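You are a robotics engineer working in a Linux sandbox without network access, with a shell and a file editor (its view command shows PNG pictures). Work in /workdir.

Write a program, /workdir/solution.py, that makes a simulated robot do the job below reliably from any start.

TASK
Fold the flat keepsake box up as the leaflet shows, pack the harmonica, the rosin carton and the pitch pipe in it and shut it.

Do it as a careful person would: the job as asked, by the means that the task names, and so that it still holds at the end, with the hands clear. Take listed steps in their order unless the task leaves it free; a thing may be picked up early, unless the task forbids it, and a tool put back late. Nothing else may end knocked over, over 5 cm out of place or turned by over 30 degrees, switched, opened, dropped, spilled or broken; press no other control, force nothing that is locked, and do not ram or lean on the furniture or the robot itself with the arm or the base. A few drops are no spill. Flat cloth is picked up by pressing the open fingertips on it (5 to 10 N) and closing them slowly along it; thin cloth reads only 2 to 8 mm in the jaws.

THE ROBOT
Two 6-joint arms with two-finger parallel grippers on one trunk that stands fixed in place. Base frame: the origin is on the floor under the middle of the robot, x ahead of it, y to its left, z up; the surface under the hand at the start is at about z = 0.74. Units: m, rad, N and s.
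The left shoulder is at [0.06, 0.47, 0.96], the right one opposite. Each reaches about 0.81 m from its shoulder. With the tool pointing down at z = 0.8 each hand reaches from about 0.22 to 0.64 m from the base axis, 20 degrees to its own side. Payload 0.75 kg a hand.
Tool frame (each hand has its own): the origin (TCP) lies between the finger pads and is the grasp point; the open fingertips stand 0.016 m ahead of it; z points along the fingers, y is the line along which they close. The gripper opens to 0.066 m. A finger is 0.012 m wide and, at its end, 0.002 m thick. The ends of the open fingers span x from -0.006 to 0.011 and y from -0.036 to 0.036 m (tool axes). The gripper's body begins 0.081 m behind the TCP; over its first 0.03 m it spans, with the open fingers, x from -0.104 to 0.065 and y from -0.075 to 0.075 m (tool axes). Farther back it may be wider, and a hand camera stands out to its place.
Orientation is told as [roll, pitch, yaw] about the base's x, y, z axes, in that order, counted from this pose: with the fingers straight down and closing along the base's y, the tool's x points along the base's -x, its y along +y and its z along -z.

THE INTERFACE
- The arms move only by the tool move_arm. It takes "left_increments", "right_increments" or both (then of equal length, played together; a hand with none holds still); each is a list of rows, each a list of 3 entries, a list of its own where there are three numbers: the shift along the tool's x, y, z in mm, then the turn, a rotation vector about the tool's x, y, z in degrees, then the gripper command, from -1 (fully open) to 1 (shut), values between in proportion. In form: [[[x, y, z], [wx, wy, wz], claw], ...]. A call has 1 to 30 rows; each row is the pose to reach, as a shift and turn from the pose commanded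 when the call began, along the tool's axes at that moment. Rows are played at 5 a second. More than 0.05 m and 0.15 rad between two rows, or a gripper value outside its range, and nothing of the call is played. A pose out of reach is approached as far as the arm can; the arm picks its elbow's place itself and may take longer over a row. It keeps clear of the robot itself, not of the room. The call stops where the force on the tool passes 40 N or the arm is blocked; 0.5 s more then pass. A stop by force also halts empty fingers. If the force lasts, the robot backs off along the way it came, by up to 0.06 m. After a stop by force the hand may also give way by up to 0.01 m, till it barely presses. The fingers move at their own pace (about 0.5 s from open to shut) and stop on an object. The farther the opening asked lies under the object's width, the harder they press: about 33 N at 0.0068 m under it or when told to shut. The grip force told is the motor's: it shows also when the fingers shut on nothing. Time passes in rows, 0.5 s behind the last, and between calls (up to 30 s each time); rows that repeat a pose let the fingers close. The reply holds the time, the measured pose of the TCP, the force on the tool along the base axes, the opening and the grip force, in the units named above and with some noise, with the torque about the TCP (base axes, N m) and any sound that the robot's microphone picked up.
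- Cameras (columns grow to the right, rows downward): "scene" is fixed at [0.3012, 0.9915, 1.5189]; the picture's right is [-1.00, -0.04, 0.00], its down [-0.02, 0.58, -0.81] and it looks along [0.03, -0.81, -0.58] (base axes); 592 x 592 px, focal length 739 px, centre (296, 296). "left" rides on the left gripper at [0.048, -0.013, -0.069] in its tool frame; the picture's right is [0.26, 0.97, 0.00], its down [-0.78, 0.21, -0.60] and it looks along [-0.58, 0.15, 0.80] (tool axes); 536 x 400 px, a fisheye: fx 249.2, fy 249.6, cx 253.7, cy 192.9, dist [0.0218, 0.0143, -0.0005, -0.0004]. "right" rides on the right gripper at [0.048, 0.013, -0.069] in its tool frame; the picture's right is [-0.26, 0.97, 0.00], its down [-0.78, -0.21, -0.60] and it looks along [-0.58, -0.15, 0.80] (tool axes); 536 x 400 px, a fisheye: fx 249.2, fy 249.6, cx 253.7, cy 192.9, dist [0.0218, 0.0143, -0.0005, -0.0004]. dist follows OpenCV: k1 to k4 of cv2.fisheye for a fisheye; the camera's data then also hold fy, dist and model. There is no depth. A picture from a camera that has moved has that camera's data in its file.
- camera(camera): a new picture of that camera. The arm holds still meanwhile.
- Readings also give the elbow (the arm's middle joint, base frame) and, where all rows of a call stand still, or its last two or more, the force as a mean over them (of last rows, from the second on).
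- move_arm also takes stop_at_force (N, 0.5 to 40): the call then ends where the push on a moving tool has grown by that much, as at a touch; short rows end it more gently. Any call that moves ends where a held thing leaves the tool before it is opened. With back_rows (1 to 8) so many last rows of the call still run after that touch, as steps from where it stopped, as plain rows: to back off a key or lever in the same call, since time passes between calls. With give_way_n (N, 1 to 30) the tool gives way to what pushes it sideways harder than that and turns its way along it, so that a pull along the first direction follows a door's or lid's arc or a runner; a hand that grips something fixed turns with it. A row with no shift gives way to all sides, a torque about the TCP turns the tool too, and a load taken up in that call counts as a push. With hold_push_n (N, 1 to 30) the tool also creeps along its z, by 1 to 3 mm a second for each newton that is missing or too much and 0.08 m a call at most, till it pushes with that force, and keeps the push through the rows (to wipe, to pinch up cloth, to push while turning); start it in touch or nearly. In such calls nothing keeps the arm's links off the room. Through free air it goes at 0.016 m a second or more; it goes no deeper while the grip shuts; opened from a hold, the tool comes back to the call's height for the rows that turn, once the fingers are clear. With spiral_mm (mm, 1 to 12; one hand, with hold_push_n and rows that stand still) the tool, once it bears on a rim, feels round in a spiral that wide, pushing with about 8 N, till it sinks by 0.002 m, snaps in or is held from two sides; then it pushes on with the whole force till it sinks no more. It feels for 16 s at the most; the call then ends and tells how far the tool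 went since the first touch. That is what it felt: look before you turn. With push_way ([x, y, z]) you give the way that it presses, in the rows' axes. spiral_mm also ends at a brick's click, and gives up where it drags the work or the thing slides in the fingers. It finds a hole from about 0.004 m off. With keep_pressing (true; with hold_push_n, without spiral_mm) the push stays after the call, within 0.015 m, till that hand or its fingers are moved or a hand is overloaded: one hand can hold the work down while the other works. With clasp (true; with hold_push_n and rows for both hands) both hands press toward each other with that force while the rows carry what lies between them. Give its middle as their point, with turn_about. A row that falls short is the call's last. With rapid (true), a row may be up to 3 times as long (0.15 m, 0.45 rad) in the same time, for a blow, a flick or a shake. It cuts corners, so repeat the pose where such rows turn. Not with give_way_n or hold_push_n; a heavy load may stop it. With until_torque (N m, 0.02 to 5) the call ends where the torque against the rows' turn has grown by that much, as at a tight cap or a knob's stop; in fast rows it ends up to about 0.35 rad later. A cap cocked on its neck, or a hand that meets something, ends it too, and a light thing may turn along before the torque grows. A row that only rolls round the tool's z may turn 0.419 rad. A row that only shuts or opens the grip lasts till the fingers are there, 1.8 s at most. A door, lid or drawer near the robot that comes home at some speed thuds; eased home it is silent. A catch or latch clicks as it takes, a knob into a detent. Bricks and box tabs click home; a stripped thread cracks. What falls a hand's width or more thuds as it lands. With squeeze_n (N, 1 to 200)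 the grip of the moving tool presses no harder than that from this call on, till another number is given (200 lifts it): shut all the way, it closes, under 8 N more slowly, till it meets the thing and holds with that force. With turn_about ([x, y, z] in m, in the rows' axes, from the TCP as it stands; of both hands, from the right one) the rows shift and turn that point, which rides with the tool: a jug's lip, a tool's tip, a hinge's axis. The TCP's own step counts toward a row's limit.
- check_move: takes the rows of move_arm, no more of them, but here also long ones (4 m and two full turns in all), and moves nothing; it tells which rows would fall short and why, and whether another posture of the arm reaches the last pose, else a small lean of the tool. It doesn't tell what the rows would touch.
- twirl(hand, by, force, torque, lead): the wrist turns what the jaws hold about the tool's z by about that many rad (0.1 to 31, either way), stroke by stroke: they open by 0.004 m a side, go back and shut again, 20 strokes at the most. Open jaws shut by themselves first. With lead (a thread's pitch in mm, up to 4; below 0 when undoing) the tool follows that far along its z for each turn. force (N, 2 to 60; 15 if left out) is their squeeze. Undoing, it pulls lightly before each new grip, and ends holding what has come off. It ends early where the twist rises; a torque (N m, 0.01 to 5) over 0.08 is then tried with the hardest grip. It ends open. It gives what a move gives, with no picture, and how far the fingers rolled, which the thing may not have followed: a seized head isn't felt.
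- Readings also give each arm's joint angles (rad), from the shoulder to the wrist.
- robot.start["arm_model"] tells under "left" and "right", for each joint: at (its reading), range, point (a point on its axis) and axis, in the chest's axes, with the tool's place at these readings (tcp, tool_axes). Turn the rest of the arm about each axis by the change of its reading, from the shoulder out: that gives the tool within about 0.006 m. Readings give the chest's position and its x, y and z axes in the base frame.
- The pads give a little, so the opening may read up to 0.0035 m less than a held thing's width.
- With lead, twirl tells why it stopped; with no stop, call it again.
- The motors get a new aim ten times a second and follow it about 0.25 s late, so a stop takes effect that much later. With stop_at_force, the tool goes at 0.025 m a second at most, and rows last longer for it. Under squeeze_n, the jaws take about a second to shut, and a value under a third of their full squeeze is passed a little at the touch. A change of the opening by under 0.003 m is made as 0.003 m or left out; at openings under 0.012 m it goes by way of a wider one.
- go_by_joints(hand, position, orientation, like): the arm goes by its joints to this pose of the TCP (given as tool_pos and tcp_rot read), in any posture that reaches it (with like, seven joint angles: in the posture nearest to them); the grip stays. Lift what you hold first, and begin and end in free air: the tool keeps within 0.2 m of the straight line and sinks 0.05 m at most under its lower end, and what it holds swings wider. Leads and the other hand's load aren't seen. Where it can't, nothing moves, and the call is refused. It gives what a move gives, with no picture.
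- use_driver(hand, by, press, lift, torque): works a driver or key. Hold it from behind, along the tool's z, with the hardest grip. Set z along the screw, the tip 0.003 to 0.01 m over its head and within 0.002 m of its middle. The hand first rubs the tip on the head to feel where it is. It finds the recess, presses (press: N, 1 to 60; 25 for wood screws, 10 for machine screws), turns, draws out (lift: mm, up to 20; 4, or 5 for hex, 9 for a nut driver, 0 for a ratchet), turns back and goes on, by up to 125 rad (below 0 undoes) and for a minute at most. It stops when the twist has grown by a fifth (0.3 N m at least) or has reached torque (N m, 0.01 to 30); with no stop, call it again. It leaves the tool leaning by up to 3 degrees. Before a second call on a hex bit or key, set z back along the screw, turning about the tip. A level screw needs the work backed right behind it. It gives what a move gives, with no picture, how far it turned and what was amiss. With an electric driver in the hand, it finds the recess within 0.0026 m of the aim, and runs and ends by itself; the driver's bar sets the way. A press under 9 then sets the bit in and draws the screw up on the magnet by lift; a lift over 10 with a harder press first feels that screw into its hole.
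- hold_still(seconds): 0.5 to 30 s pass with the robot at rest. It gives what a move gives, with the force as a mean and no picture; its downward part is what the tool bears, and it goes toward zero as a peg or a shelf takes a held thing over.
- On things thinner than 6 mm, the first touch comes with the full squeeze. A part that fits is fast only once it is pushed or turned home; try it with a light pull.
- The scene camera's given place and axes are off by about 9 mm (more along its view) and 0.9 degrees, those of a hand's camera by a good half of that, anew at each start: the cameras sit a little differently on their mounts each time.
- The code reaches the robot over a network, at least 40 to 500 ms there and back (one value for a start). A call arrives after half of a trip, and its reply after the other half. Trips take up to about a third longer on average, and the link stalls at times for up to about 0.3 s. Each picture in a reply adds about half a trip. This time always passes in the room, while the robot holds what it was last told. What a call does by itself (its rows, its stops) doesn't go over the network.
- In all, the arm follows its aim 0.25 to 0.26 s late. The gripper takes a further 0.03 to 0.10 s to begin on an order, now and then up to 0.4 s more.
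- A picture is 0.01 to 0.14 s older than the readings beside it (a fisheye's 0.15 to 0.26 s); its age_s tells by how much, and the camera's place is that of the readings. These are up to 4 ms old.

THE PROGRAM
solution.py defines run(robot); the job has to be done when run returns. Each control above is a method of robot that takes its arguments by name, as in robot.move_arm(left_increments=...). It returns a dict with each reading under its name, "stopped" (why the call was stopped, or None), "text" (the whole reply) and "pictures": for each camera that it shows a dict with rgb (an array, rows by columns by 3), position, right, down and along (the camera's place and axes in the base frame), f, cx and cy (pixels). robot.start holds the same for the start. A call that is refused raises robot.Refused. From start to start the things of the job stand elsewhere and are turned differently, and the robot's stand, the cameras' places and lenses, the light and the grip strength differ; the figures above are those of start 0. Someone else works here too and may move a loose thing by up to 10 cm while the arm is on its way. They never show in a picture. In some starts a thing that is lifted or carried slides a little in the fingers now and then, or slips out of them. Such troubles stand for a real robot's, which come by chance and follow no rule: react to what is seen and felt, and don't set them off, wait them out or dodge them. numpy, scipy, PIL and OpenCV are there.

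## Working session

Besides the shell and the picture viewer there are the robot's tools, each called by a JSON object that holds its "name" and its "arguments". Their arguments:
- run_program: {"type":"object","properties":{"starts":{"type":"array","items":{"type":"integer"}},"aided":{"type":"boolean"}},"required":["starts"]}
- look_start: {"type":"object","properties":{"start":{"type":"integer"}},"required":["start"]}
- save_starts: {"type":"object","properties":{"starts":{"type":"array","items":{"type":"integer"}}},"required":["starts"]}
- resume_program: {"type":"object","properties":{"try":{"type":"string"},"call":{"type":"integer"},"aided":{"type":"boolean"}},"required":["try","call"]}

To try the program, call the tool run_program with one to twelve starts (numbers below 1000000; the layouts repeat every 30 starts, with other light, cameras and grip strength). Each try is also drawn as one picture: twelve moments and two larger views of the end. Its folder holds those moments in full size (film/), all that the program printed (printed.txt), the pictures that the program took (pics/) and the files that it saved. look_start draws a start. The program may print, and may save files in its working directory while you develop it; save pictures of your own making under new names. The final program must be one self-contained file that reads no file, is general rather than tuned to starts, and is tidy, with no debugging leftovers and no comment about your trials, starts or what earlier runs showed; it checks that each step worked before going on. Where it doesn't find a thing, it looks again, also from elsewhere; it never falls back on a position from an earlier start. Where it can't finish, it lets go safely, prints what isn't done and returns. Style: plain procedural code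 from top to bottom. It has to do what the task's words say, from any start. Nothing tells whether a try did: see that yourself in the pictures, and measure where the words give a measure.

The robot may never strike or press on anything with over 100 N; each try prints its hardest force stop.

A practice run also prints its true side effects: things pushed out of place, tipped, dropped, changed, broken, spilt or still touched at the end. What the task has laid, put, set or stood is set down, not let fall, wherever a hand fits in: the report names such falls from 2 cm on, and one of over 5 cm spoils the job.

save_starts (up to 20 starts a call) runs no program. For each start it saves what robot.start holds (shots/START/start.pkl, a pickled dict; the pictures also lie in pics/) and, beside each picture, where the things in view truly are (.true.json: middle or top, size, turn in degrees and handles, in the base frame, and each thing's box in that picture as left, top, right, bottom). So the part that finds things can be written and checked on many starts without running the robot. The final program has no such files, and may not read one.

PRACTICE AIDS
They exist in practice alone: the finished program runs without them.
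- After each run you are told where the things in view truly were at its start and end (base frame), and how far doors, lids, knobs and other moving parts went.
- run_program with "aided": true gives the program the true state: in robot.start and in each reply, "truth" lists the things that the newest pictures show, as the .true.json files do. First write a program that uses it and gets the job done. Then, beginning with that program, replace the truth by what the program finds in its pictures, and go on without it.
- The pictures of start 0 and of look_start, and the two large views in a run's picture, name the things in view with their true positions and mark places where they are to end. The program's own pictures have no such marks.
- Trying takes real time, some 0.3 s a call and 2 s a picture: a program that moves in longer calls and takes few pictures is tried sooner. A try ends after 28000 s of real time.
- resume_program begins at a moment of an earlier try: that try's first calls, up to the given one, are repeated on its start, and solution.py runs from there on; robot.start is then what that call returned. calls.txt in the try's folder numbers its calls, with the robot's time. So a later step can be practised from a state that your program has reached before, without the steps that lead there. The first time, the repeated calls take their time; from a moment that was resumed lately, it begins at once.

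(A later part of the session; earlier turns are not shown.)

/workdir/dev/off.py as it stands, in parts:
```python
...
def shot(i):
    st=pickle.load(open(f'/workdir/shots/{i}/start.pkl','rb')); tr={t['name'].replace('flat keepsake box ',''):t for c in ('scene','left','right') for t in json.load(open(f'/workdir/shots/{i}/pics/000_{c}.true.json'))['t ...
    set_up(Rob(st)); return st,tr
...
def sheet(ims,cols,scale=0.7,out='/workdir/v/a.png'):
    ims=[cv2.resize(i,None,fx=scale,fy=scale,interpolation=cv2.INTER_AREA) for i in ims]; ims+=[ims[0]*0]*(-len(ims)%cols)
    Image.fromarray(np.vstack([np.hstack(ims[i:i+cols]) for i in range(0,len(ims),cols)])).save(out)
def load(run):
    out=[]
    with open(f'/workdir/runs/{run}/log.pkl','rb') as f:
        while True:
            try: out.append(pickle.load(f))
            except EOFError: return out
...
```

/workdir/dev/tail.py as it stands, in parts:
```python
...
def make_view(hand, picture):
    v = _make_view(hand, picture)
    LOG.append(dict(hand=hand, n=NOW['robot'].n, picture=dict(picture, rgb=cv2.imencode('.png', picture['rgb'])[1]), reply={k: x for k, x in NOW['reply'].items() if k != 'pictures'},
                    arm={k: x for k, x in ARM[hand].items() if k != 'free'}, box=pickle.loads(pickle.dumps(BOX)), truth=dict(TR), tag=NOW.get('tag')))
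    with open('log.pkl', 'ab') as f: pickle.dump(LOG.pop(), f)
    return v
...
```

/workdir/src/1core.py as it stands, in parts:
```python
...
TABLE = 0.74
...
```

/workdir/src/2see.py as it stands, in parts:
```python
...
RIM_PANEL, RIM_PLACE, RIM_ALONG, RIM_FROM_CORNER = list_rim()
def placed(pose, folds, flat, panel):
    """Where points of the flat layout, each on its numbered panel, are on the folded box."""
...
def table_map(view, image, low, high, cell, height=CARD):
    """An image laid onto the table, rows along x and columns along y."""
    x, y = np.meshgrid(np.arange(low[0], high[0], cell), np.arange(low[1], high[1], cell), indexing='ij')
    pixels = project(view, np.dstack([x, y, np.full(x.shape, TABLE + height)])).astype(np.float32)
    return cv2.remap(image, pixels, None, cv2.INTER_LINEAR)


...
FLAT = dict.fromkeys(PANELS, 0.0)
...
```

```bash
cd /workdir; cat dev/off.py; ls shots/0 shots/0/pics; cat shots/0/pics/000_scene.true.json | head -c 2500; python3 - <<'E'
import pickle
s=pickle.load(open('shots/0/start.pkl','rb'))
print(s.keys()); print({k:(v if k!='rgb' else v.shape) for k,v in s['pictures']['scene'].items()})
E
```

```text
import sys,pickle,json,glob,time,os
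import numpy as np, cv2
from PIL import Image
np.set_printoptions(suppress=True,precision=2,linewidth=200)
src=''.join(open(f).read() for f in sorted(glob.glob('/workdir/src/[1-9]*.py')))
exec(compile(src,'main','exec'),globals())
class Rob:
    def __init__(s,st): s.start=st
def shot(i):
    st=pickle.load(open(f'/workdir/shots/{i}/start.pkl','rb')); tr={t['name'].replace('flat keepsake box ',''):t for c in ('scene','left','right') for t in json.load(open(f'/workdir/shots/{i}/pics/000_{c}.true.json'))['things']}
    set_up(Rob(st)); return st,tr
def wrap(a): return (a+180)%360-180
def draw(fit,label=''):
    v=fit['view']; im=np.clip(v['rgb'],0,255).astype(np.uint8).copy(); im[ARM[v['hand']]['free']==0]//=2; e=fit['edges']
    P=project(v,placed(fit['pose'],fit['folds'],e['flat'],e['panel']))
    for p,g in zip(P,e['found']): cv2.circle(im,(int(round(p[0])),int(round(p[1]))),1,(0,255,255) if g else (255,0,0),-1)
    im=im[::-1,::-1].copy(); cv2.putText(im,label,(5,15),0,0.55,(0,255,0),2); return im
def sheet(ims,cols,scale=0.7,out='/workdir/v/a.png'):
    ims=[cv2.resize(i,None,fx=scale,fy=scale,interpolation=cv2.INTER_AREA) for i in ims]; ims+=[ims[0]*0]*(-len(ims)%cols)
    Image.fromarray(np.vstack([np.hstack(ims[i:i+cols]) for i in range(0,len(ims),cols)])).save(out)
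def load(run):
    out=[]
    with open(f'/workdir/runs/{run}/log.pkl','rb') as f:
        while True:
            try: out.append(pickle.load(f))
            except EOFError: return out
def viewof(e,cal=None,margin=4):
    h=e['hand']; ARM[h]=dict(e['arm']); NOW['reply']=e['reply']; BOX.clear(); BOX.update(e['box'])
    if cal: ARM[h].update({k:cal[h][k] for k in ('offsets','base','mount','yellows')})
    v=make_view(h,dict(e['picture'],rgb=cv2.imdecode(e['picture']['rgb'],1))); mask_fingers(v,margin); return v
def ckof(run,name): return pickle.load(open(f'/workdir/runs/{run}/ck_{name}.pkl','rb'))
shots/0:
pics
start.pkl

shots/0/pics:
000_left.json
000_left.png
000_left.true.json
000_right.json
000_right.png
000_right.true.json
000_scene.json
000_scene.png
000_scene.true.json
{"time_s": 0.0, "things": [{"name": "flat keepsake box", "centre": [0.373, -0.141, 0.741], "size": [0.183, 0.193, 0.003], "yaw": 159.0, "tilt": 0, "foot_top_z": [0.74, 0.743], "box": [224, 240, 357, 317]}, {"name": "harmonica", "centre": [0.399, 0.234, 0.749], "size": [0.1, 0.027, 0.018], "yaw": -105.0, "tilt": 0, "foot_top_z": [0.74, 0.758], "box": [241, 392, 282, 448]}, {"name": "flat keepsake box inside", "top": [0.373, -0.143, 0.743], "size": [0.156, 0.156], "yaw": 159.0}, {"name": "rosin carton", "centre": [0.521, 0.126, 0.749], "size": [0.052, 0.034, 0.018], "yaw": -71.0, "tilt": 0, "foot_top_z": [0.74, 0.758], "box": [175, 351, 203, 385]}, {"name": "pitch pipe", "centre": [0.269, 0.126, 0.748], "size": [0.054, 0.054, 0.017], "yaw": -51.0, "tilt": 0, "foot_top_z": [0.74, 0.757], "box": [334, 356, 369, 384]}, {"name": "flat keepsake box right side", "centre": [0.264, -0.1, 0.741], "moves": "turns", "axis": [0.35, 0.94, 0.0], "pivot": [0.288, -0.109, 0.741], "now": 0.0, "shut_open": [90.0, 0.0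], "box": [320, 260, 382, 323]}, {"name": "flat keepsake box front wall", "centre": [0.416, -0.027, 0.741], "moves": "turns", "axis": [0.94, -0.35, 0.0], "pivot": [0.407, -0.051, 0.741], "now": -0.0, "shut_open": [90.0, 0.0], "box": [209, 293, 319, 335]}, {"name": "flat keepsake box back wall", "centre": [0.33, -0.256, 0.741], "moves": "turns", "axis": [-0.94, 0.35, 0.0], "pivot": [0.339, -0.232, 0.741], "now": -0.0, "shut_open": [90.0, 0.0], "box": [270, 228, 365, 259]}, {"name": "flat keepsake box right front ear", "centre": [0.307, 0.015, 0.741], "handles": [[0.319, 0.034, 0.741]], "moves": "turns", "axis": [0.94, -0.35, 0.0], "pivot": [0.296, -0.012, 0.741], "now": -0.0, "shut_open": [90.0, 0.0], "box": [308, 316, 347, 342]}, {"name": "flat keepsake box right back ear", "centre": [0.221, -0.214, 0.741], "handles": [[0.217, -0.236, 0.741]], "moves": "turns", "axis": [-0.94, 0.35, 0.0], "pivot": [0.23, -0.187, 0.741], "now": 0.0, "shut_open": [90.0, 0.0], "box": [358, 245, 387, 265]}, {"name": "flat keepsake box wall top", "centre": [0.427, 0.0, 0.741], "moves": "turns", "axis": [0.94, -0.35, 0.0], "pivot": [0.425, -0.003, 0.741], "now": -0.0, "shut_open": [90.0, 0.0], "box": [209, 309, 306, 336]}, {"name": "flat keepsake box left side", "centre": [0.483, -0.182, 0.741], "moves": "turns", "axis": [-0.35, -0.94, 0.0], "pivot": [0.459, -0.173, 0.741], "now": 0.0, "shut_open": [90.0, 0.0], "box": [199, 236, 268, 293]}, {"name": "flat keepsake box inner wall", "centdict_keys(['stopped', 'text', 'clock', 'left_tool_pos', 'left_tcp_rot', 'left_ft_force', 'left_wrist_torque', 'left_grip_width', 'left_finger_force', 'left_joint angles', 'left_elbow', 'right_tool_pos', 'right_tcp_rot', 'right_ft_force', 'right_wrist_torque', 'right_grip_width', 'right_finger_force', 'right_joint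 angles', 'right_elbow', 'chest position', 'chest axes', 'pictures', 'arm_model'])
{'position': array([0.3012, 0.9915, 1.5189]), 'right': array([-0.9992, -0.0412,  0.    ]), 'down': array([-0.024 ,  0.583 , -0.8121]), 'along': array([ 0.0335, -0.8115, -0.5835]), 'f': 739.2, 'cx': 296.0, 'cy': 296.0, 'age_s': 0.052, 'rgb': (592, 592, 3)}
```

```bash
cd /workdir; cat > dev/edge.py <<'E'
exec(open('/workdir/dev/off.py').read())
ims=[]
for i in range(30):
    st,tr=shot(i); p=st['pictures']['scene']
    A=np.c_[p['right'],p['down'],p['along']]
    x,y=np.meshgrid(np.arange(0.1,0.8,0.004),np.arange(-0.6,0.5,0.004),indexing='ij')
    c=(np.dstack([x,y,np.full(x.shape,TABLE)])-p['position'])@A
    px=np.float32(np.dstack([p['cx']+p['f']*c[...,0]/c[...,2],p['cy']+p['f']*c[...,1]/c[...,2]]))
    im=cv2.remap(p['rgb'],px,None,cv2.INTER_LINEAR)
    for X in (0.2,0.3): im[int((X-0.1)/0.004),::6]=(0,255,255)
    im=im[::-1,::-1].copy(); b=tr['flat keepsake box']
    cv2.putText(im,'%d %.2f'%(i,b['centre'][0]),(3,14),0,0.5,(0,255,0),1); ims.append(im)
sheet(ims,5,1)
E
python3 dev/edge.py
```

```text
(no output)
```

View /workdir/v/a.png

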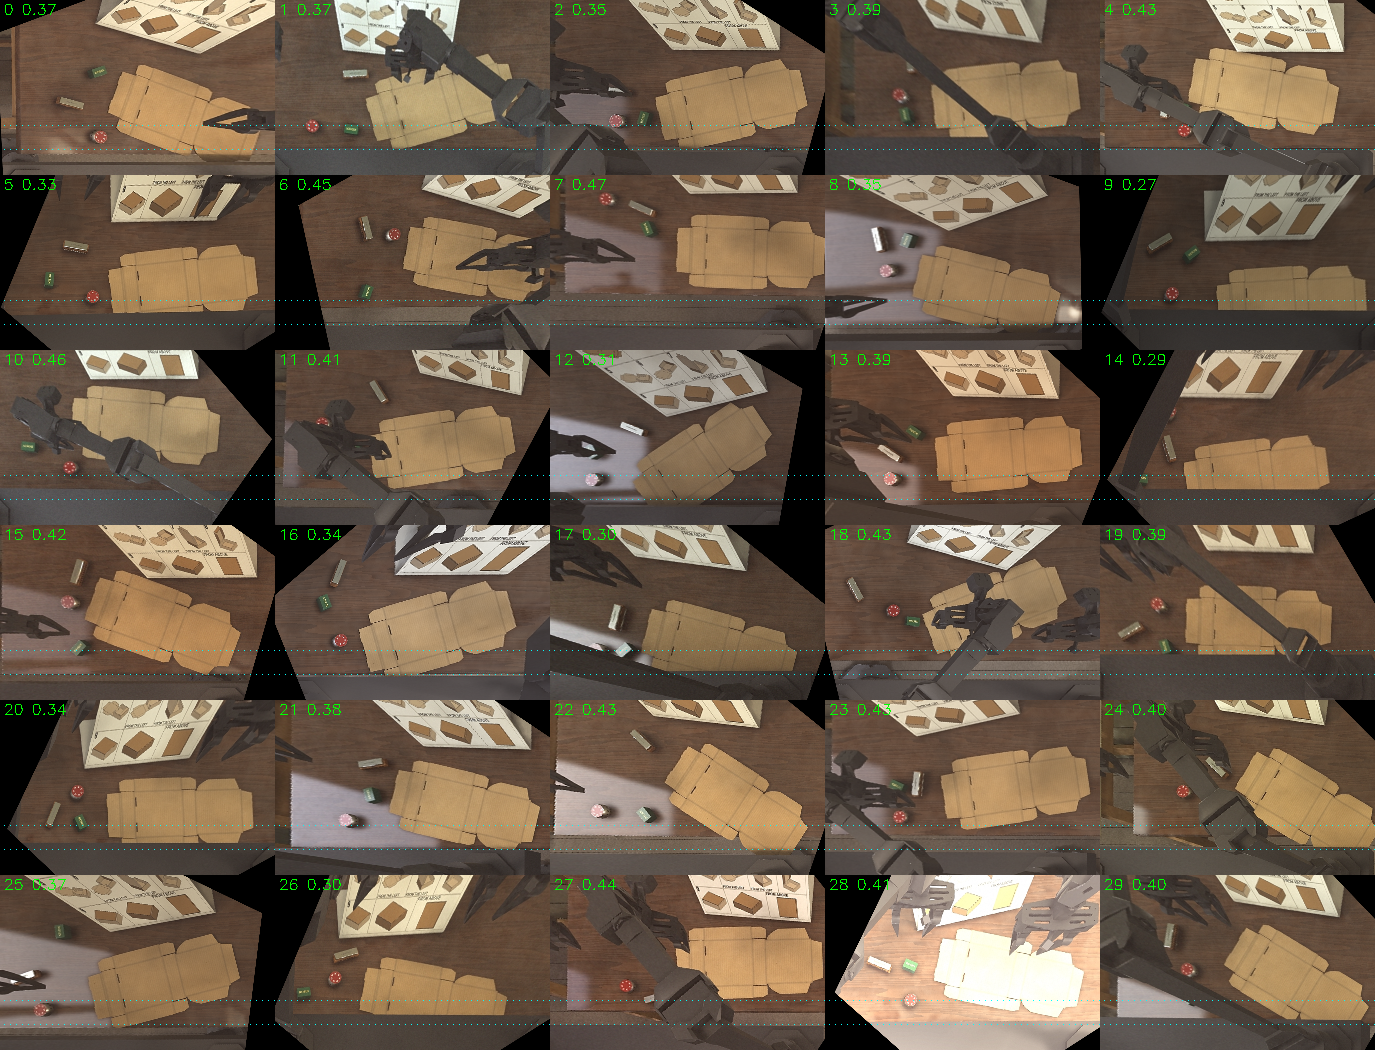

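```bash
cd /workdir; cat > dev/edge.py <<'E'
exec(open('/workdir/dev/off.py').read())
ims=[]
for i in range(30):
    st,tr=shot(i); out=[]
    for h,(y0,y1) in (('right',(-0.45,0.0)),('left',(0.0,0.35))):
        v=make_view(h,st['pictures'][h])
        out.append(table_map(v,st['pictures'][h]['rgb'],(0.1,y0),(0.46,y1),0.003,0))
    im=np.hstack(out); im=np.uint8(np.clip(im*(150/np.percentile(im,80)),0,255))
    for X in (0.2,0.3): im[int((X-0.1)/0.003),::8]=(0,255,255)
    im=im[::-1,::-1].copy(); b=tr['flat keepsake box']
    pose=np.r_[b['centre'][:2],b['yaw']%360-180]
    near=placed(pose,FLAT,RIM_PLACE,RIM_PANEL)[:,0].min()
    cv2.putText(im,'%d %.3f near %.3f'%(i,b['centre'][0],near),(3,14),0,0.5,(0,255,0),1); ims.append(im)
sheet(ims,5,1)
E
python3 dev/edge.py
```

```text
(no output)
```

View /workdir/v/a.png

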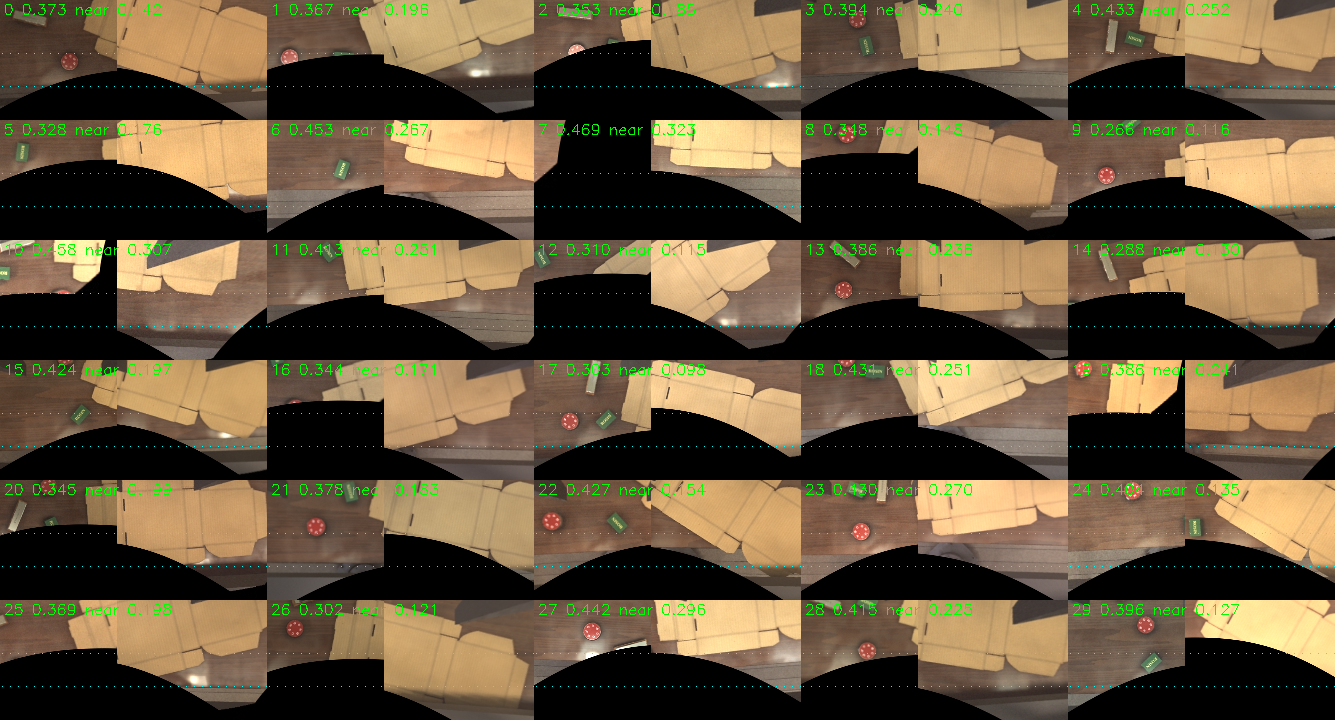

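```bash
cd /workdir; cat dev/odd.py; python3 dev/odd.py 075; cat dev/dry2.py
```

```text
import sys,glob,re
for d in sorted(glob.glob('runs/%s_*'%sys.argv[1])):
    out=[];cur=[];t0=0
    for l in open(d+'/notes.txt'):
        m=re.match(r'\[(\d+) (\d+)s .*CHECKPOINT (\w+)',l)
        if m:
            t=int(m.group(2)); out.append('%s%d%s'%(m.group(3)[:5],t-t0,'{'+' '.join(cur[:7])+('+%d'%(len(cur)-7) if len(cur)>7 else '')+'}' if cur else '')); cur=[];t0=t; continue
        m=re.match(r'\s+ODD (\d+) (.*)',l)
        if m:
            s=m.group(2); k='F' if 'force on the tool' in s else 'B' if 'blocked' in s else 'R' if 'out of reach' in s else '' if 'held thing' in s or ('click' in s and 'thud' not in s) else 'T' if 'thud' in s else '?'
            if k: cur.append(k+('l' if 'left hand' in s else '')+m.group(1))
        if 'SLIP' in l: cur.append('s')
        if l.startswith('RuntimeError'): cur.append('ERR')
    print(d[9:],' '.join(out),('END{'+' '.join(cur[:7])+'}') if cur else '')
start30 calib119 room31 far403{s s F297} near226{s F463} ears205 front377{s Fl644 Fl646 Fl678 Fl679 Fl680 Fl681+1} flap289{s s} nwing688{s s s s s R1058 R1059+91} fwing227{s s F1517} stand173 pack194 shut124 
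start32 calib143 room70 far392{s s} END{F343 F376 ?378 ?385 ?386 ?388 ?399}
start35 calib117 room29 far336{s s F293} near444{s F422 ?424 B425 F480 ?489 ?490+12} ears201 front162 flap151{F757} nwing136{F842 s} fwing198{F944 s} stand318 pack173 shut121 
start37 calib115 room30 far213{s} near214{F322} ears196 front178 flap149{F610} nwing90 fwing275{s s s F812} END{Rl909 T911 ERR ERR ERR}
start39 calib120 room31 far580{s s s s s F257 F284+2} near326{F463 F526 ?528} ears206 front267 flap222{F900} nwing234{s s F1067} fwing195{s F1188} stand367 pack194 shut126 
start41 calib123 room40 far319{s} near226{s} ears207 front186 flap162 nwing97 fwing154{s F802} stand177 pack238 shut127 
start43 calib156 room111 far364{s s F245} near340{s F357 F422} ears231 front223{Fl622} flap264{s s} nwing610{s s s s s s s+5} fwing329{s s s F1177 s} stand206 pack235 shut148 
start45 calib118 room74 far281{s} near375{F311 F339 ?341 ?348 ?349 ?351 ?362+4} ears282{B515 F522} front313{Fl673 Fl674 Fl675} flap154 nwing113 fwing197{s F1026 s F1027} stand323 pack179 shut126 
start51 calib114 room76 far226{s} near269{s F374} ears213 front239 flap219 nwing137{s} fwing425{ERR s s s} stand191 pack256 shut123 
start52 calib114 room58 far441{s s F372} near262{s F499} ears203 front684{ERR Fl807 ERR F966} flap775{s s s s s s} nwing231{s} fwing362{ERR s s} stand329{Fl1852} pack230 shut122 
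start54 calib117 room215{ERR} far303{F226 s} near273{F401 F430 F490} ears201 front169 flap152{F739} nwing142{s} fwing156{s} stand174 pack178 shut125 
start57 calib127 room64 far287{s s} near340{F304 F395 F424} ears204 front195 flap163{F689} nwing100{s} fwing166{s s} stand176 pack313 END{R1153 R1154 R1155 R1156 R1157 R1158 R1159}
"""Kinematic dry run of all steps with scripted sight: reach and clearance from the leaflet."""
import sys,pickle,json,os,traceback
import numpy as np, cv2
from scipy.spatial.transform import Rotation as Rot
code=compile(open('/workdir/solution.py').read(),'/workdir/solution.py','exec'); os.makedirs('/tmp/dry',exist_ok=True); os.chdir('/tmp/dry')
def one(n,seed,first,last,noise):
    rng=np.random.default_rng(seed); st=pickle.load(open(f'/workdir/shots/{n}/start.pkl','rb'))
    tr={t['name']:t for c in ('scene','left','right') for t in json.load(open(f'/workdir/shots/{n}/pics/000_{c}.true.json'))['things']}
    G={}; exec(code,G); M={}; exec(code,M); lf=tr.get('box leaflet',dict(centre=[2,2],yaw=90,size=[0.42,0.193,0.265])); near={}
    RL=M['rot'](M['UP'],lf['yaw']); cl=np.r_[lf['centre'][:2],0.74]; sz=np.array(lf['size']); ax=int(np.argmin(sz[:2]))
    body=np.array([(x,y,z) for x,s,z in ((0.028,0.075,-0.1),(-0.028,0.075,-0.1),(-0.104,0.024,-0.1),(0.065,0.03,-0.07),(0,0.036,0.016),(0.03,0.066,-0.04),(-0.025,0.066,-0.05),(0,0.03,-0.25)) for y in (s,-s)])
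    class Robot:
        class Refused(Exception): pass
        start=st
        def __init__(s):
            M['set_up'](s); s.r=dict(st); s.cmd={h:M['ARM'][h]['command'] for h in M['HANDS']}; s.q={h:M['ARM'][h]['q'] for h in M['HANDS']}; s.n=0; s.pts={}
        def move_arm(s,**k):
            s.r=dict(s.r); s.n+=1; s.r['clock']+=0.5+0.2*max(len(v) for kk,v in k.items() if 'incr' in kk)
            for h in M['HANDS']:
                rows=k.get(h+'_increments')
                if not rows: continue
                p0,R0=s.cmd[h]; prev=s.cmd[h]; assert len(rows)<=30
                for d,w,g in rows:
                    cur=(p0+R0@np.array(d)/1000,R0@M['matrix'](np.radians(w)))
                    assert np.linalg.norm(cur[0]-prev[0])<0.05 and np.linalg.norm(M['rotvec'](cur[1]@prev[1].T))<0.15 and -1<=g<=1,('row too long',h,cur[0]-prev[0])
                    prev=cur; P=cur[0]+body@cur[1].T; L=(P-cl)@RL; L=abs(L); hz=P[:,2]-0.74
                    gap=np.maximum.reduce([L[:,1-ax]-sz[1-ax]/2,L[:,ax]-sz[ax]/2*(1-hz/sz[2]),hz-sz[2]]).min(); tag=G['NOW'].get('tag','')+':'+'>'.join([f.name for f in traceback.extract_stack(limit=12) if 'solution' in f.filename and f.name not in ('g','play','stages','<lambda>','go','travel','stay','bear')][-3:]) if (d,w,g)==tuple(rows[0]) else tag
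                    if gap<0.012: near[tag,h,'leaflet']=min(near.get((tag,h,'leaflet'),1),gap)
                    s.pts[h]=P
                    if len(s.pts)==2 and len([x for x in k if 'incr' in x])==1:
                        gap=np.linalg.norm(s.pts['left'][:,None]-s.pts['right'][None],axis=2).min()
                        if gap<0.05: near[tag,h,'hand']=min(near.get((tag,h,'hand'),1),gap)
                    if P[:,0].min()<0.17: near[tag,h,'trunk']=min(near.get((tag,h,'trunk'),1),P[:,0].min())
                    r=np.linalg.norm(cur[0]-0.2*cur[1][:,2]-M['ARM'][h]['shoulder'])
                    if r>0.6: near[tag,h,'reach']=max(near.get((tag,h,'reach'),0),r)
                    qc=M['inverse'](h,*cur,s.q[h])[0]; qc=qc-M['SAG']*M['forward'](h,qc)[2][2]; s.q[h]=np.clip(s.q[h],qc-M['FRICTION'],qc+M['FRICTION'])
                s.cmd[h]=cur; a=G['ARM'][h]; qq=s.q[h] if not a['strain'].any() else s.q[h]-a['strain']; p,R,_=M['forward'](h,qq)
                s.r[h+'_tool_pos']=list(p); s.r[h+'_tcp_rot']=list(Rot.from_matrix(R@M['FINGERS_DOWN']).as_euler('xyz')); s.r[h+'_joint angles']=list(np.insert(qq,2,0)); s.r[h+"_grip_width"]=max((1-g)*0.033,0.002); s.r[h+'_ft_force']=[0,0,a.get('press',0)]
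            return s.r
    b=tr['flat keepsake box']; BOX=G['BOX']; TH={k:[np.r_[tr[k]['centre'][:2],0.74],M['rot'](M['UP'],tr[k]['yaw'])[:,0]] for k in G['THINGS']}; cnt={}
    def cal(): BOX.update(pose=np.r_[b['centre'][:2],b['yaw']%360-180],folds=dict(M['FLAT'])); G['park']('right'); G['park']('left')
    def read_box(views,guess,doubts,turn):
        f=dict(guess); pose=BOX['pose'].copy()
        for k,d in doubts.items():
            if d==25 and k in G['CREASES']: f[k]=min(f[k]+20,G['CREASES'][k][4]+3)
        tag=G['NOW']['tag']; cover=0
        if tag=='front' and 'front wall' in doubts: cover=-abs(f['front wall']-(90 if G['NOW'].get('seats',0)>seed%2 else 52))
        if tag in ('stand','pack') and 'lid' in doubts: cover=-abs(f['back wall']-BOX['folds']['back wall'])
        if tag=='shut' and 'lid' in doubts: cover=-abs(f['lid']-(BOX['folds']['lid'] if G['NOW'].get('enters',0)>seed%2 else 30))
        if not doubts: a=rng.uniform(0,7); pose=pose+noise*np.r_[np.cos(a)*0.0115,np.sin(a)*0.0115,rng.choice([-3.5,3.5])]
        return dict(pose=pose,folds=f,share=1,cover=cover,error=np.zeros(3),doubts={})
    G.update(take_view=lambda h: G['stay'](h),read_box=read_box,noted=lambda *a:0,note=lambda *a:0,ck=lambda *a:0,holds=lambda n:True,holds_card=lambda *a:True,say=lambda *a: print(*[l[:150] for l in a[0].split('\n') if 'File' in l and 'line' in l][1:]))
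    def match(views,name,low,high,cell):
        if name in G['SEEN']: TH[name]=G['SEEN'][name]
        return (0.9,*TH[name])
    G['match_thing']=match; rw=G['roll_wall']; G['roll_wall']=lambda: rw() or True
    def counted(k,f):
        def g(): G['NOW'][k]=G['NOW'].get(k,0)+1; f()
        return g
    G['seat_tabs']=counted('seats',G['seat_tabs']); G['enter_wings']=counted('enters',G['enter_wings']); G['TRIES']=2
    rk=G['draw_nearer']; G['draw_nearer']=lambda n: (print(' rake',n,G['NOW']['tag']),rk(n))
    S=G['STAGES']; E=lambda n,f:(n,(n,f,lambda:0)); S[0]=E('calibrate',cal)
    if first>1: S[1]=E('room',lambda: (G['SEEN'].update(TH)))
    if last=='shut':
        def jump(): BOX.update(pose=np.array(G['SPOTS']['shut']),folds=dict({k:90 for k in M['FLAT']},**{'back wall':18,'lid':2,'far wing':58,'near wing':58}))
        S[1:]=[E('jump',jump),E('stand',G['stand_lid']),E('shut',G['shut'])]
    if last=='items':
        def jump(): BOX.update(pose=np.array(G['SPOTS']['shut']),folds=dict({k:90 for k in M['FLAT']},**{'back wall':37,'lid':8}))
        S[2:]=[E('jump',jump),E('pack',G['pack'])]
    exec(os.environ.get('PRE',''),G); r=Robot(); G['set_up'](r); G['stages'](); print(n,seed,r.n,'moves %.0f s'%r.r['clock'],{' '.join(map(str,k)):round(float(v),3) for k,v in near.items()},flush=True)
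for a in sys.argv[2:]:
    one(int(a)%30,int(a),2 if sys.argv[1]=='box' else 0,sys.argv[1],float(os.environ.get('NOISE',1)))
```

```bash
cd /workdir; grep -h "stroke" runs/075_*/notes.txt | python3 -c "
import sys,re,collections
C=collections.defaultdict(lambda:[0,0,0,0])
for l in sys.stdin:
    m=re.search(r'stroke (\w+ ?\w*) rest (\d+) behind (\d+) lean (-?\d+) w (\d+) reached (-?\d+)/(\d+) (SLIP)? ?(OVER)? ?true (\S+)',l)
    if not m: continue
    r=int(m.group(2)); cat=0 if r<3 else 3 if r<8 else 8 if r<14 else 14 if r<20 else 20 if r<33 else 33
    c=C[m.group(1).replace(' rest',''),cat]; c[0]+=1; c[1]+=bool(m.group(8)); c[2]+=bool(m.group(9))
for k in sorted(C): print(k,C[k][:3])
"; grep -h "stroke far side" runs/075_start39/notes.txt | cut -c1-330; grep -h "stroke" runs/076_start39/notes.txt | cut -c1-300
```

```text
('far side', 0) [25, 22, 0]
('far side', 3) [6, 0, 0]
('far side', 8) [1, 0, 0]
('far side', 14) [2, 0, 0]
('far side', 20) [11, 0, 1]
('far side', 33) [20, 0, 2]
('far wing', 0) [24, 18, 2]
('far wing', 3) [3, 0, 1]
('far wing', 8) [3, 2, 0]
('far wing', 14) [4, 2, 2]
('far wing', 20) [3, 0, 0]
('far wing', 33) [12, 0, 0]
('flap', 0) [12, 4, 4]
('flap', 3) [1, 0, 0]
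('flap', 8) [6, 3, 0]
('flap', 14) [2, 2, 0]
('flap', 20) [10, 1, 1]
('flap', 33) [15, 0, 0]
('inner wall', 0) [11, 1, 0]
('inner wall', 8) [1, 0, 0]
('near side', 0) [12, 6, 5]
('near side', 3) [3, 0, 0]
('near side', 8) [3, 0, 1]
('near side', 14) [4, 0, 1]
('near side', 20) [6, 0, 0]
('near side', 33) [27, 0, 8]
('near wing', 0) [32, 22, 6]
('near wing', 3) [1, 0, 1]
('near wing', 8) [1, 0, 0]
('near wing', 14) [1, 0, 0]
('near wing', 20) [8, 0, 1]
('near wing', 33) [9, 0, 0]
[137 213s 347s] stroke far side rest 0 behind 9 lean 15 w 50 reached 0/160 SLIP  true 0.000 foot -8.1  | -3:w66 f0 a0, -3:w60 f9 a0, -3:w60 f13 a1, 3:w60 f12 a7, 9:w59 f10 a13, 15:w50 f0 a0
[160 254s 414s] stroke far side rest 0 behind 9 lean 15 w 46 reached 0/160 SLIP  true 0.300 foot -5.0  | -3:w66 f1 a0, -3:w58 f3 a0, -3:w57 f11 a1, -3:w57 f11 a-0, 3:w57 f13 a7, 9:w56 f12 a13, 15:w46 f0 a0
[182 292s 472s] stroke far side rest 0 behind 9 lean 15 w 50 reached 0/160 SLIP  true 0.500 foot -6.8  | -3:w66 f0 a0, -3:w60 f3 a1, -3:w59 f12 a1, 3:w59 f12 a7, 9:w58 f10 a14, 15:w50 f0 a0
[204 332s 536s] stroke far side rest 0 behind 9 lean 14 w 52 reached 0/160 SLIP  true 1.100 foot -7.6  | -4:w66 f0 a0, -4:w60 f2 a0, -4:w59 f12 a1, 2:w59 f11 a8, 8:w58 f12 a14, 14:w52 f0 a1
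[227 372s 604s] stroke far side rest 0 behind 9 lean 20 w 51 reached 0/160 SLIP  true 4.000 foot -8.1  | -4:w65 f0 a1, -4:w60 f7 a1, -4:w59 f12 a2, 2:w59 f12 a8, 8:w59 f10 a15, 14:w57 f12 a19, 20:w51 f0 a4
[256 423s 697s] stroke far side rest 3 behind 9 lean 50 w 48 reached 0/160   true 52.800 foot -8.1  | -3:w66 f0 a4, -3:w60 f7 a4, -3:w60 f9 a4, 3:w60 f10 a10, 9:w60 f9 a17, 15:w58 f9 a23, 21:w58 f9 a29, 27:w57 f10 a36, 33:w56 f10 a43, 39:w49 f6 a44, 45:w48 f10 a48, 50:w48 f10 a53
[311 516s 854s] stroke far side rest 24 behind 12 lean 50 w 41 reached 0/160  OVER true 73.200 foot -7.2  | 0:w66 f0 a24, 0:w59 f0 a24, 0:w57 f9 a24, 0:w57 f9 a24, 6:w56 f9 a31, 12:w55 f10 a38, 18:w54 f9 a46, 24:w52 f9 a53, 30:w50 f10 a61, 36:w46 f8 a65, 42:w43 f10 a66, 48:w42 f9 a72, 50:w41 f6 a73
[368 610s 1008s] stroke far side rest 36 behind 16 lean 50 w 12 reached 0/160   true 135.400 foot -15.2  | 
[396 658s 1076s] stroke far side rest 73 behind 42 lean 50 w 32 reached 137/160  OVER true 132.600 foot -43.5  | 
[427 712s 1143s] stroke far side rest 79 behind 46 lean 50 w 18 reached 160/160   true 155.900 foot -45.5  | 
[141 216s 185s] stroke far side (13, 0) [14.  9. 26.] rest 0 behind 9 lean 15 w 52 reached 0/160 SLIP  true 0.000 foot -6.3  | -3:w66 f0 a0, -3:w60 f2 a0, -3:w58 f13 a1, -3:w58 f14 a0, 3:w58 f12 a7, 9:w58 f10 a13, 15:w52 f0 a0
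[158 240s 213s] stroke far side (15, 5) [20. 11. 26.] rest 0 behind 9 lean 15 w 54 reached 0/160   true 18.000 foot -9.7  | -3:w66 f0 a0, -3:w58 f2 a0, -3:w57 f16 a1, -3:w55 f16 a-0, -3:w55 f15 a0, 3:w54 f15 a6, 9:w54 f14 a12, 15:w54 f12 a18
[174 264s 240s] stroke far side (13, 5) [19.  8. 28.] rest 0 behind 9 lean 16 w 58 reached 0/160   true 22.700 foot -10.7  | -3:w66 f0 a2, -3:w60 f5 a3, -3:w60 f12 a3, 3:w60 f10 a9, 9:w59 f12 a15, 15:w58 f12 a21, 16:w58 f12 a23
[215 337s 313s] stroke near wing (13, 0) [-6. -3. 19.] rest 0 behind 18 lean 10 w 47 reached 0/160 SLIP  true 0.100 foot -13.4  | -2:w66 f0 a0, -2:w58 f0 a0, -2:w56 f13 a0, -2:w57 f12 a0, 4:w56 f12 a8, 10:w47 f0 a0
[229 357s 334s] stroke near wing (15, 5) [-9. -2. 19.] rest 0 behind 18 lean 9 w 49 reached 0/160 SLIP  true 0.100 foot -17.0  | -3:w66 f0 a0, -3:w58 f2 a0, -3:w58 f16 a0, 3:w57 f13 a7, 9:w49 f0 a0
[244 379s 366s] stroke near wing (13, 5) [-15.  -4.  28.] rest 0 behind 18 lean 16 w 56 reached 0/160   true 24.400 foot -16.6  | -2:w64 f0 a0, -2:w58 f5 a0, -2:w58 f13 a1, 4:w57 f11 a8, 10:w57 f13 a16, 16:w56 f13 a24
[311 493s 498s] stroke far wing (13, 0) [ 9.  4. 27.] rest 0 behind 18 lean 9 w 50 reached 0/160 SLIP  true 0.100 foot -15.2  | -3:w66 f0 a0, -3:w60 f2 a0, -3:w59 f12 a0, 3:w59 f11 a8, 9:w50 f0 a0
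[327 516s 526s] stroke far wing (15, 5) [17.  2. 25.] rest 0 behind 18 lean 15 w 52 reached 0/160 SLIP  true 1.000 foot -19.5  | -3:w66 f0 a0, -3:w60 f5 a0, -3:w60 f16 a0, 3:w60 f16 a8, 9:w59 f14 a15, 15:w52 f0 a1
[344 541s 553s] stroke far wing (13, 5) [13.  2. 26.] rest 0 behind 18 lean 15 w 48 reached 0/160 SLIP  true 1.700 foot -17.5  | -3:w66 f0 a1, -3:w59 f2 a1, -3:w58 f11 a1, -3:w58 f11 a0, 3:w58 f13 a9, 9:w58 f11 a16, 15:w48 f0 a2
[361 566s 580s] stroke far wing (17, 8) [19.  2. 28.] rest 0 behind 18 lean 16 w 54 reached 0/160   true 23.200 foot -20.2  | -2:w66 f0 a2, -2:w58 f2 a2, -2:w57 f15 a1, -2:w56 f16 a0, -2:w56 f15 a0, 4:w55 f14 a8, 10:w55 f15 a15, 16:w54 f15 a23
```

```bash
cd /workdir; sed -n '/CHECKPOINT far/,$p' runs/075_start32/notes.txt | cut -c1-330 | head -40
```

```text
[316 605s 970s] CHECKPOINT far
[327 630s 1002s] look 0.79 [ 0.409 -0.239 -0.441] [11.505  3.706  1.559] farFE=-28~2.0/-35
   ODD 343 ['stopped in row 3 (right hand): the force on the tool passed its limit at 40 N (the readings are from after the stop); the commanded pose is now the measured one'] [[-0.8, 1.0, -0.7], [3.8, 2.1, 7.1]]
[343 658s 1041s] stroke near side rest 0 behind 9 lean 33 w 50 reached 0/160  OVER true 11.600 foot -1.3  | -3:w66 f0 a0, -3:w58 f0 a0, -3:w57 f12 a0, -3:w57 f13 a0, 3:w57 f12 a7, 9:w56 f10 a13, 15:w56 f11 a20, 21:w56 f11 a26, 27:w52 f10 a31, 33:w50 f0 a12
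[352 679s 1066s] look 0.94 [ 0.409 -0.238 -0.518] [11.421  5.397  0.482] farFE=-29~2.0/-35 nearS=10~1.6/12 nearFE=2~2.2/0 nearBE=-0~2.4/0
[375 717s 1124s] stroke near side rest 10 behind 9 lean 50 w 47 reached 0/160   true 70.000 foot -4.2  | -4:w65 f0 a12, -4:w57 f0 a12, -4:w56 f9 a12, -4:w56 f9 a12, 2:w55 f10 a19, 8:w55 f9 a26, 14:w54 f10 a33, 20:w54 f9 a40, 26:w52 f8 a46, 32:w50 f9 a52, 38:w49 f9 a58, 44:w49 f10 a65, 50:w47 f9 a70, 50:w47 f9 a70
   ODD 376 ['stopped in row 2 (right hand): the force on the tool passed its limit at 40 N (the readings are from after the stop); the commanded pose is now the measured one'] [[-0.3, 0.2, -0.2], [-10.2, -5.1, 6.2]]
   ODD 378 ['the right upper arm leant on something, up to 20 N'] [[-0.3, -0.2, 0.0], [9.4, 5.7, 9.7]]
[384 737s 1165s] look 0.01 [ 0.544 -0.103 15.782] [156.98   56.18  -92.218] farFE=-29~2.0/-35 nearS=48~10.0/37 nearFE=2~6.0/0 nearBE=-0~6.0/-1
   ODD 385 ['the right upper arm leant on something, up to 8 N'] [[-1.0, -0.3, 0.3], [13.7, 5.0, 7.5]]
   ODD 386 ['the right upper arm leant on something, up to 7 N'] [[-0.1, -0.7, 0.3], [1.3, -3.1, 3.6]]
   ODD 388 ['the right upper arm leant on something, up to 6 N'] [[-0.6, -0.3, -0.4], [-14.3, -6.7, -7.2]]
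[390 754s 1198s] look 0.03 [ 0.511 -0.101 10.659] [ 113.226   85.563 -120.341] farFE=-29~2.0/-35 nearS=63~10.0/37 nearFE=2~6.0/0 nearBE=-0~6.0/-1
[398 775s 1233s] look 0.05 [ 0.549 -0.103  9.52 ] [ 210.448   22.575 -123.48 ] farFE=-29~2.0/-35 nearS=57~10.0/37 nearFE=2~6.0/0 nearBE=-0~6.0/-1
   ODD 399 ['the right upper arm leant on something, up to 7 N'] [[-0.4, -0.5, -0.1], [12.7, 9.9, 4.7]]
   ODD 400 ['the right upper arm leant on something, up to 6 N'] [[0.6, 0.2, -0.5], [11.5, 7.9, 3.2]]
   ODD 401 ['the right upper arm leant on something, up to 8 N'] [[0.9, -0.3, 0.2], [9.5, 4.9, 1.2]]
   ODD 403 ['the right upper arm leant on something, up to 6 N'] [[-0.4, -0.3, 0.3], [-13.4, -9.6, -3.5]]
[406 796s 1275s] look 0.03 [ 0.57  -0.213 39.236] [194.65  -63.644 -92.764] farFE=-29~2.0/-35 nearS=78~10.0/37 nearFE=2~6.0/0 nearBE=-0~6.0/-1
Traceback (most recent call last):
  File "solution.py", line 1710, in attempt
    step()
    ~~~~^^
  File "solution.py", line 1678, in <lambda>
    ('raising the near side', lambda: crease('near side'), lambda: look_at_fold('right', 'near side', 35)),
                                      ~~~~~~^^^^^^^^^^^^^
  File "solution.py", line 1182, in crease
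    rest = look_at_fold('right', name, 25, ears)
  File "solution.py", line 895, in look_at_fold
    look(hand, eyes, 0.6 * middle - [0, 0.02], dict(others or {}, **{name: doubt}))
    ~~~~^^^^^^^^^^^^^^^^^^^^^^^^^^^^^^^^^^^^^^^^^^^^^^^^^^^^^^^^^^^^^^^^^^^^^^^^^^^
  File "solution.py", line 882, in look
    raise RuntimeError('the box was lost from sight')
RuntimeError: the box was lost from sight

   ODD 415 ['the right upper arm leant on something, up to 7 N'] [[-1.9, 1.2, 0.9], [-0.9, -4.5, 0.3]]
   ODD 416 ['the right upper arm leant on something, up to 6 N'] [[-0.3, 1.4, 1.7], [-1.3, -3.6, -0.3]]
   ODD 418 ['the right upper arm leant on something, up to 6 N'] [[-1.1, 1.0, 1.7], [-7.7, -5.1, -2.0]]
[421 829s 1330s] look 0.04 [ 0.535 -0.112 12.794] [ 177.524   55.663 -130.206] farFE=-29~2.0/-35 nearS=45~10.0/37
[427 847s 1363s] look 0.04 [ 0.511 -0.111 13.57 ] [ 125.273   83.295 -131.43 ] farFE=-29~2.0/-35 nearS=60~10.0/37
```

```bash
cd /workdir; sed -n '/CHECKPOINT pack/,$p' runs/075_start57/notes.txt | cut -c1-300 | head -30; sed -n '/CHECKPOINT fwing/,/CHECKPOINT stand/p' runs/075_start39/notes.txt | cut -c1-250 | head -40
```

```text
[1115 2135s 3459s] CHECKPOINT pack
[1129 2165s 3515s]    push 69.303 back wall=35 lid=12 flap=85 far wing=65 near wing=56 [ 0.369 -0.037 16.   ]
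[1130 2168s 3524s]    push 95.151 back wall=35 lid=16 flap=85 far wing=65 near wing=56 [ 0.369 -0.037 16.   ]
[1131 2171s 3532s]    push 121.000 back wall=35 lid=29 flap=85 far wing=65 near wing=56 [ 0.369 -0.037 16.   ]
[1136 2180s 3554s]    both back wall=91 lid=29 flap=85 far wing=65 near wing=57 [ 0.364 -0.035 11.   ] [ 2.513  0.974 -6.322] [-1.872  0.555 -1.83 ]
[1137 2181s 3557s]    both back wall=91 lid=25 flap=85 far wing=117 near wing=71 [ 0.379 -0.025  7.   ] [-3.37  -2.47   0.761] [5.486 0.912 2.831]
[1138 2182s 3560s]    both back wall=91 lid=27 flap=85 far wing=120 near wing=72 [ 0.381 -0.025  7.   ] [ 4.735  3.321 -2.02 ] [-1.73   2.4    0.418]
[1139 2183s 3563s]    both back wall=91 lid=32 flap=84 far wing=118 near wing=74 [ 0.386 -0.027  5.   ] [-2.264  0.658 -3.705] [ 5.302 -2.548  1.235]
[1140 2184s 3567s]    both back wall=91 lid=40 flap=83 far wing=98 near wing=73 [ 0.388 -0.029  4.   ] [-1.789  2.725 -4.075] [ 7.474 -4.402  4.164]
[1141 2185s 3570s]    both back wall=91 lid=41 flap=84 far wing=68 near wing=73 [ 0.391 -0.021  4.   ] [7.314 2.076 6.169] [15.03  -6.419 16.166]
[1142 2187s 3573s]    both back wall=91 lid=41 flap=104 far wing=67 near wing=73 [ 0.39  -0.004  7.   ] [3.657 1.832 4.31 ] [16.523 -2.717 30.685]
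[1142 2187s 3573s]    bias left [  9.727   2.189  10.766  -8.533 -10.442 -18.122]
[1142 2187s 3573s]    bias right [  0.322  -2.391  14.246  38.996  14.704 -52.326]
[1143 2188s 3576s]    both back wall=91 lid=41 flap=90 far wing=55 near wing=73 [ 0.39  -0.005  7.   ] [ 2.046 -3.011  8.91 ] [35.105 -4.193 20.082]
[1144 2189s 3579s]    both back wall=91 lid=32 flap=85 far wing=54 near wing=56 [ 0.355  0.009 -4.   ] [1.189 0.956 3.941] [-25.169   4.037 -13.994]
[1152 2213s 3613s]    guesses [(41837, np.float64(0.57), [36, 19, 57, 58]), (31103, np.float64(0.15), [67, 49, 88, 88]), (31086, np.float64(0.16), [66, 49, 88, 88])]
[1152 2213s 3613s] look 0.57 [ 0.352  0.013 -3.859] [-2.597  3.329  0.141] backW=36~2.2/36 lid=19~2.9/16 flap=87~3.3/85 farWg=57~1.5/54 nearWg=58~3.3/56
   ODD 1153 ['right hand out of reach, approached as far as the arm can: row 19 (row 19: the arm would meet the other arm; short by 0.004 m and 0.017 rad)'] [[-5.6, 13.1, -3.4], [-10.4, -19.4, -0.8]]
   ODD 1154 ['right hand out of reach, approached as far as the arm can: row 1 (row 1: the arm would meet the other arm; short by 0.029 m and 0.105 rad)'] [[-5.7, 11.6, -3.2], [-9.6, -19.3, -1.7]]
   ODD 1155 ['right hand out of reach, approached as far as the arm can: row 1 (row 1: the arm would meet the other arm; short by 0.03 m and 0.105 rad)'] [[-5.2, 11.5, -3.9], [-7.7, -18.7, -1.5]]
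   ODD 1156 ['right hand out of reach, approached as far as the arm can: row 1 (row 1: the arm would meet the other arm; short by 0.028 m and 0.105 rad)'] [[-5.7, 11.8, -3.9], [-7.6, -17.8, -0.9]]
   ODD 1157 ['right hand out of reach, approached as far as the arm can: row 1 (row 1: the arm would meet the other arm; short by 0.029 m and 0.105 rad)'] [[-5.7, 11.6, -3.0], [-7.4, -17.2, -1.3]]
   ODD 1158 ['right hand out of reach, approached as far as the arm can: row 1 (row 1: the arm would meet the other arm; short by 0.029 m and 0.105 rad)'] [[-5.1, 11.1, -2.2], [-6.1, -16.7, -1.0]]
   ODD 1159 ['right hand out of reach, approached as far as the arm can: row 1 (row 1: the arm would meet the other arm; short by 0.029 m and 0.105 rad)'] [[-4.3, 11.5, -3.0], [-6.2, -16.2, 0.0]]
   ODD 1160 ['right hand out of reach, approached as far as the arm can: row 1 (row 1: the arm would meet the other arm; short by 0.028 m and 0.105 rad)'] [[-4.6, 11.6, -3.1], [-5.6, -15.2, 0.3]]
   ODD 1161 ['right hand out of reach, approached as far as the arm can: row 1 (row 1: the arm would meet the other arm; short by 0.031 m and 0.105 rad)'] [[-5.1, 10.5, -2.5], [-4.4, -15.8, 0.2]]
   ODD 1162 ['right hand out of reach, approached as far as the arm can: row 1 (row 1: the arm would meet the other arm; short by 0.029 m and 0.105 rad)'] [[-4.7, 10.7, -2.2], [-4.3, -15.8, 0.6]]
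   ODD 1163 ['right hand out of reach, approached as far as the arm can: row 1 (row 1: the arm would meet the other arm; short by 0.027 m and 0.105 rad)'] [[-4.4, 11.6, -3.4], [-3.1, -14.6, 1.2]]
   ODD 1164 ['right hand out of reach, approached as far as the arm can: row 1 (row 1: the arm would meet the other arm; short by 0.03 m and 0.105 rad)'] [[-4.1, 11.6, -2.4], [-4.4, -14.8, 0.0]]
   ODD 1165 ['right hand out of reach, approached as far as the arm can: row 1 (row 1: the arm would meet the other arm; short by 0.03 m and 0.105 rad)'] [[-4.3, 10.9, -2.1], [-3.0, -13.3, 1.4]]
[1250 2181s 3503s] CHECKPOINT fwing
[1261 2202s 3542s] look 0.80 [ 0.312 -0.073 -1.438] [ 6.147  0.115 -0.438] 
[1275 2228s 3583s] wing w 5.9
[1289 2264s 3632s]    guesses [(60057, np.float64(0.79), [8, -2, 61, 62]), (60080, np.float64(0.79), [9, -3, 61, 62]), (59991, np.float64(0.72), [10, -4, 61, 60])]
[1289 2264s 3632s] look 0.79 [ 0.314 -0.071  1.478] [ 4.51  -1.18   0.478] backW=9~2.8/19 flap=90~1.6/90 farWg=61~2.8/64 nearWg=62~1.4/66 lid=-3~3.7/-16
[1304 2299s 3688s] wing w 3.5
[1317 2333s 3751s]    guesses [(61178, np.float64(0.78), [15, 0, 62, 62]), (61178, np.float64(0.78), [15, 0, 62, 62]), (61208, np.float64(0.78), [16, -2, 62, 62])]
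[1317 2333s 3751s] look 0.78 [ 0.317 -0.067  3.873] [ 5.363  0.048 -0.127] backW=16~2.7/23 lid=-2~3.6/-12 flap=89~1.5/90 farWg=62~2.9/64 nearWg=62~1.4/66
[1328 2354s 3779s] look 0.83 [ 0.312 -0.068 -0.458] [ 6.296  0.914 -0.458] backW=16~0.7/23
[1342 2384s 3826s] wing w 4.2
[1355 2418s 3886s]    guesses [(62397, np.float64(0.77), [18, 1, 61, 62]), (62424, np.float64(0.77), [19, 0, 61, 62]), (62367, np.float64(0.74), [15, 5, 61, 61])]
[1355 2418s 3886s] look 0.77 [ 0.314 -0.066  2.272] [ 5.153 -0.731  0.272] backW=19~2.7/26 flap=88~1.5/90 farWg=61~3.1/64 nearWg=62~1.4/66 lid=-0~3.6/-10
[1366 2440s 3909s] look 0.87 [ 0.367 -0.049 16.151] [ 2.709  0.151 -0.849] backW=19~2.0/26 nearWg=62~2.0/66
[1377 2459s 3930s] look 0.82 [ 0.366 -0.046 16.259] [ 2.96  -0.233 -0.741] backW=19~2.0/26 nearWg=62~2.0/66
[1388 2479s 3952s] look 0.82 [ 0.365 -0.045 17.232] [ 4.437  0.321 -0.768] backW=19~2.0/26 nearWg=62~2.0/66
[1402 2514s 4004s]    push 50.589 back wall=53 lid=-2 flap=90 far wing=63 near wing=66 [ 0.361 -0.045 18.   ]
[1403 2517s 4011s]    push 85.794 back wall=81 lid=8 flap=90 far wing=63 near wing=66 [ 0.361 -0.045 18.   ]
[1404 2520s 4018s]    push 121.000 back wall=91 lid=30 flap=90 far wing=63 near wing=66 [ 0.361 -0.045 18.   ]
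[1413 2548s 4065s]    guesses [(44359, np.float64(0.23), [14, 3, 60, 58]), (55000, np.float64(0.66), [31, 7, 61, 61]), (54992, np.float64(0.65), [29, 9, 61, 61])]
[1413 2548s 4065s] look 0.66 [ 0.364 -0.044 17.466] [ 3.053  0.738 -0.534] backW=31~3.0/36 flap=86~2.0/90 farWg=61~1.8/63 nearWg=61~3.3/66 lid=7~4.3/0
[1413 2548s 4065s] CHECKPOINT stand
```

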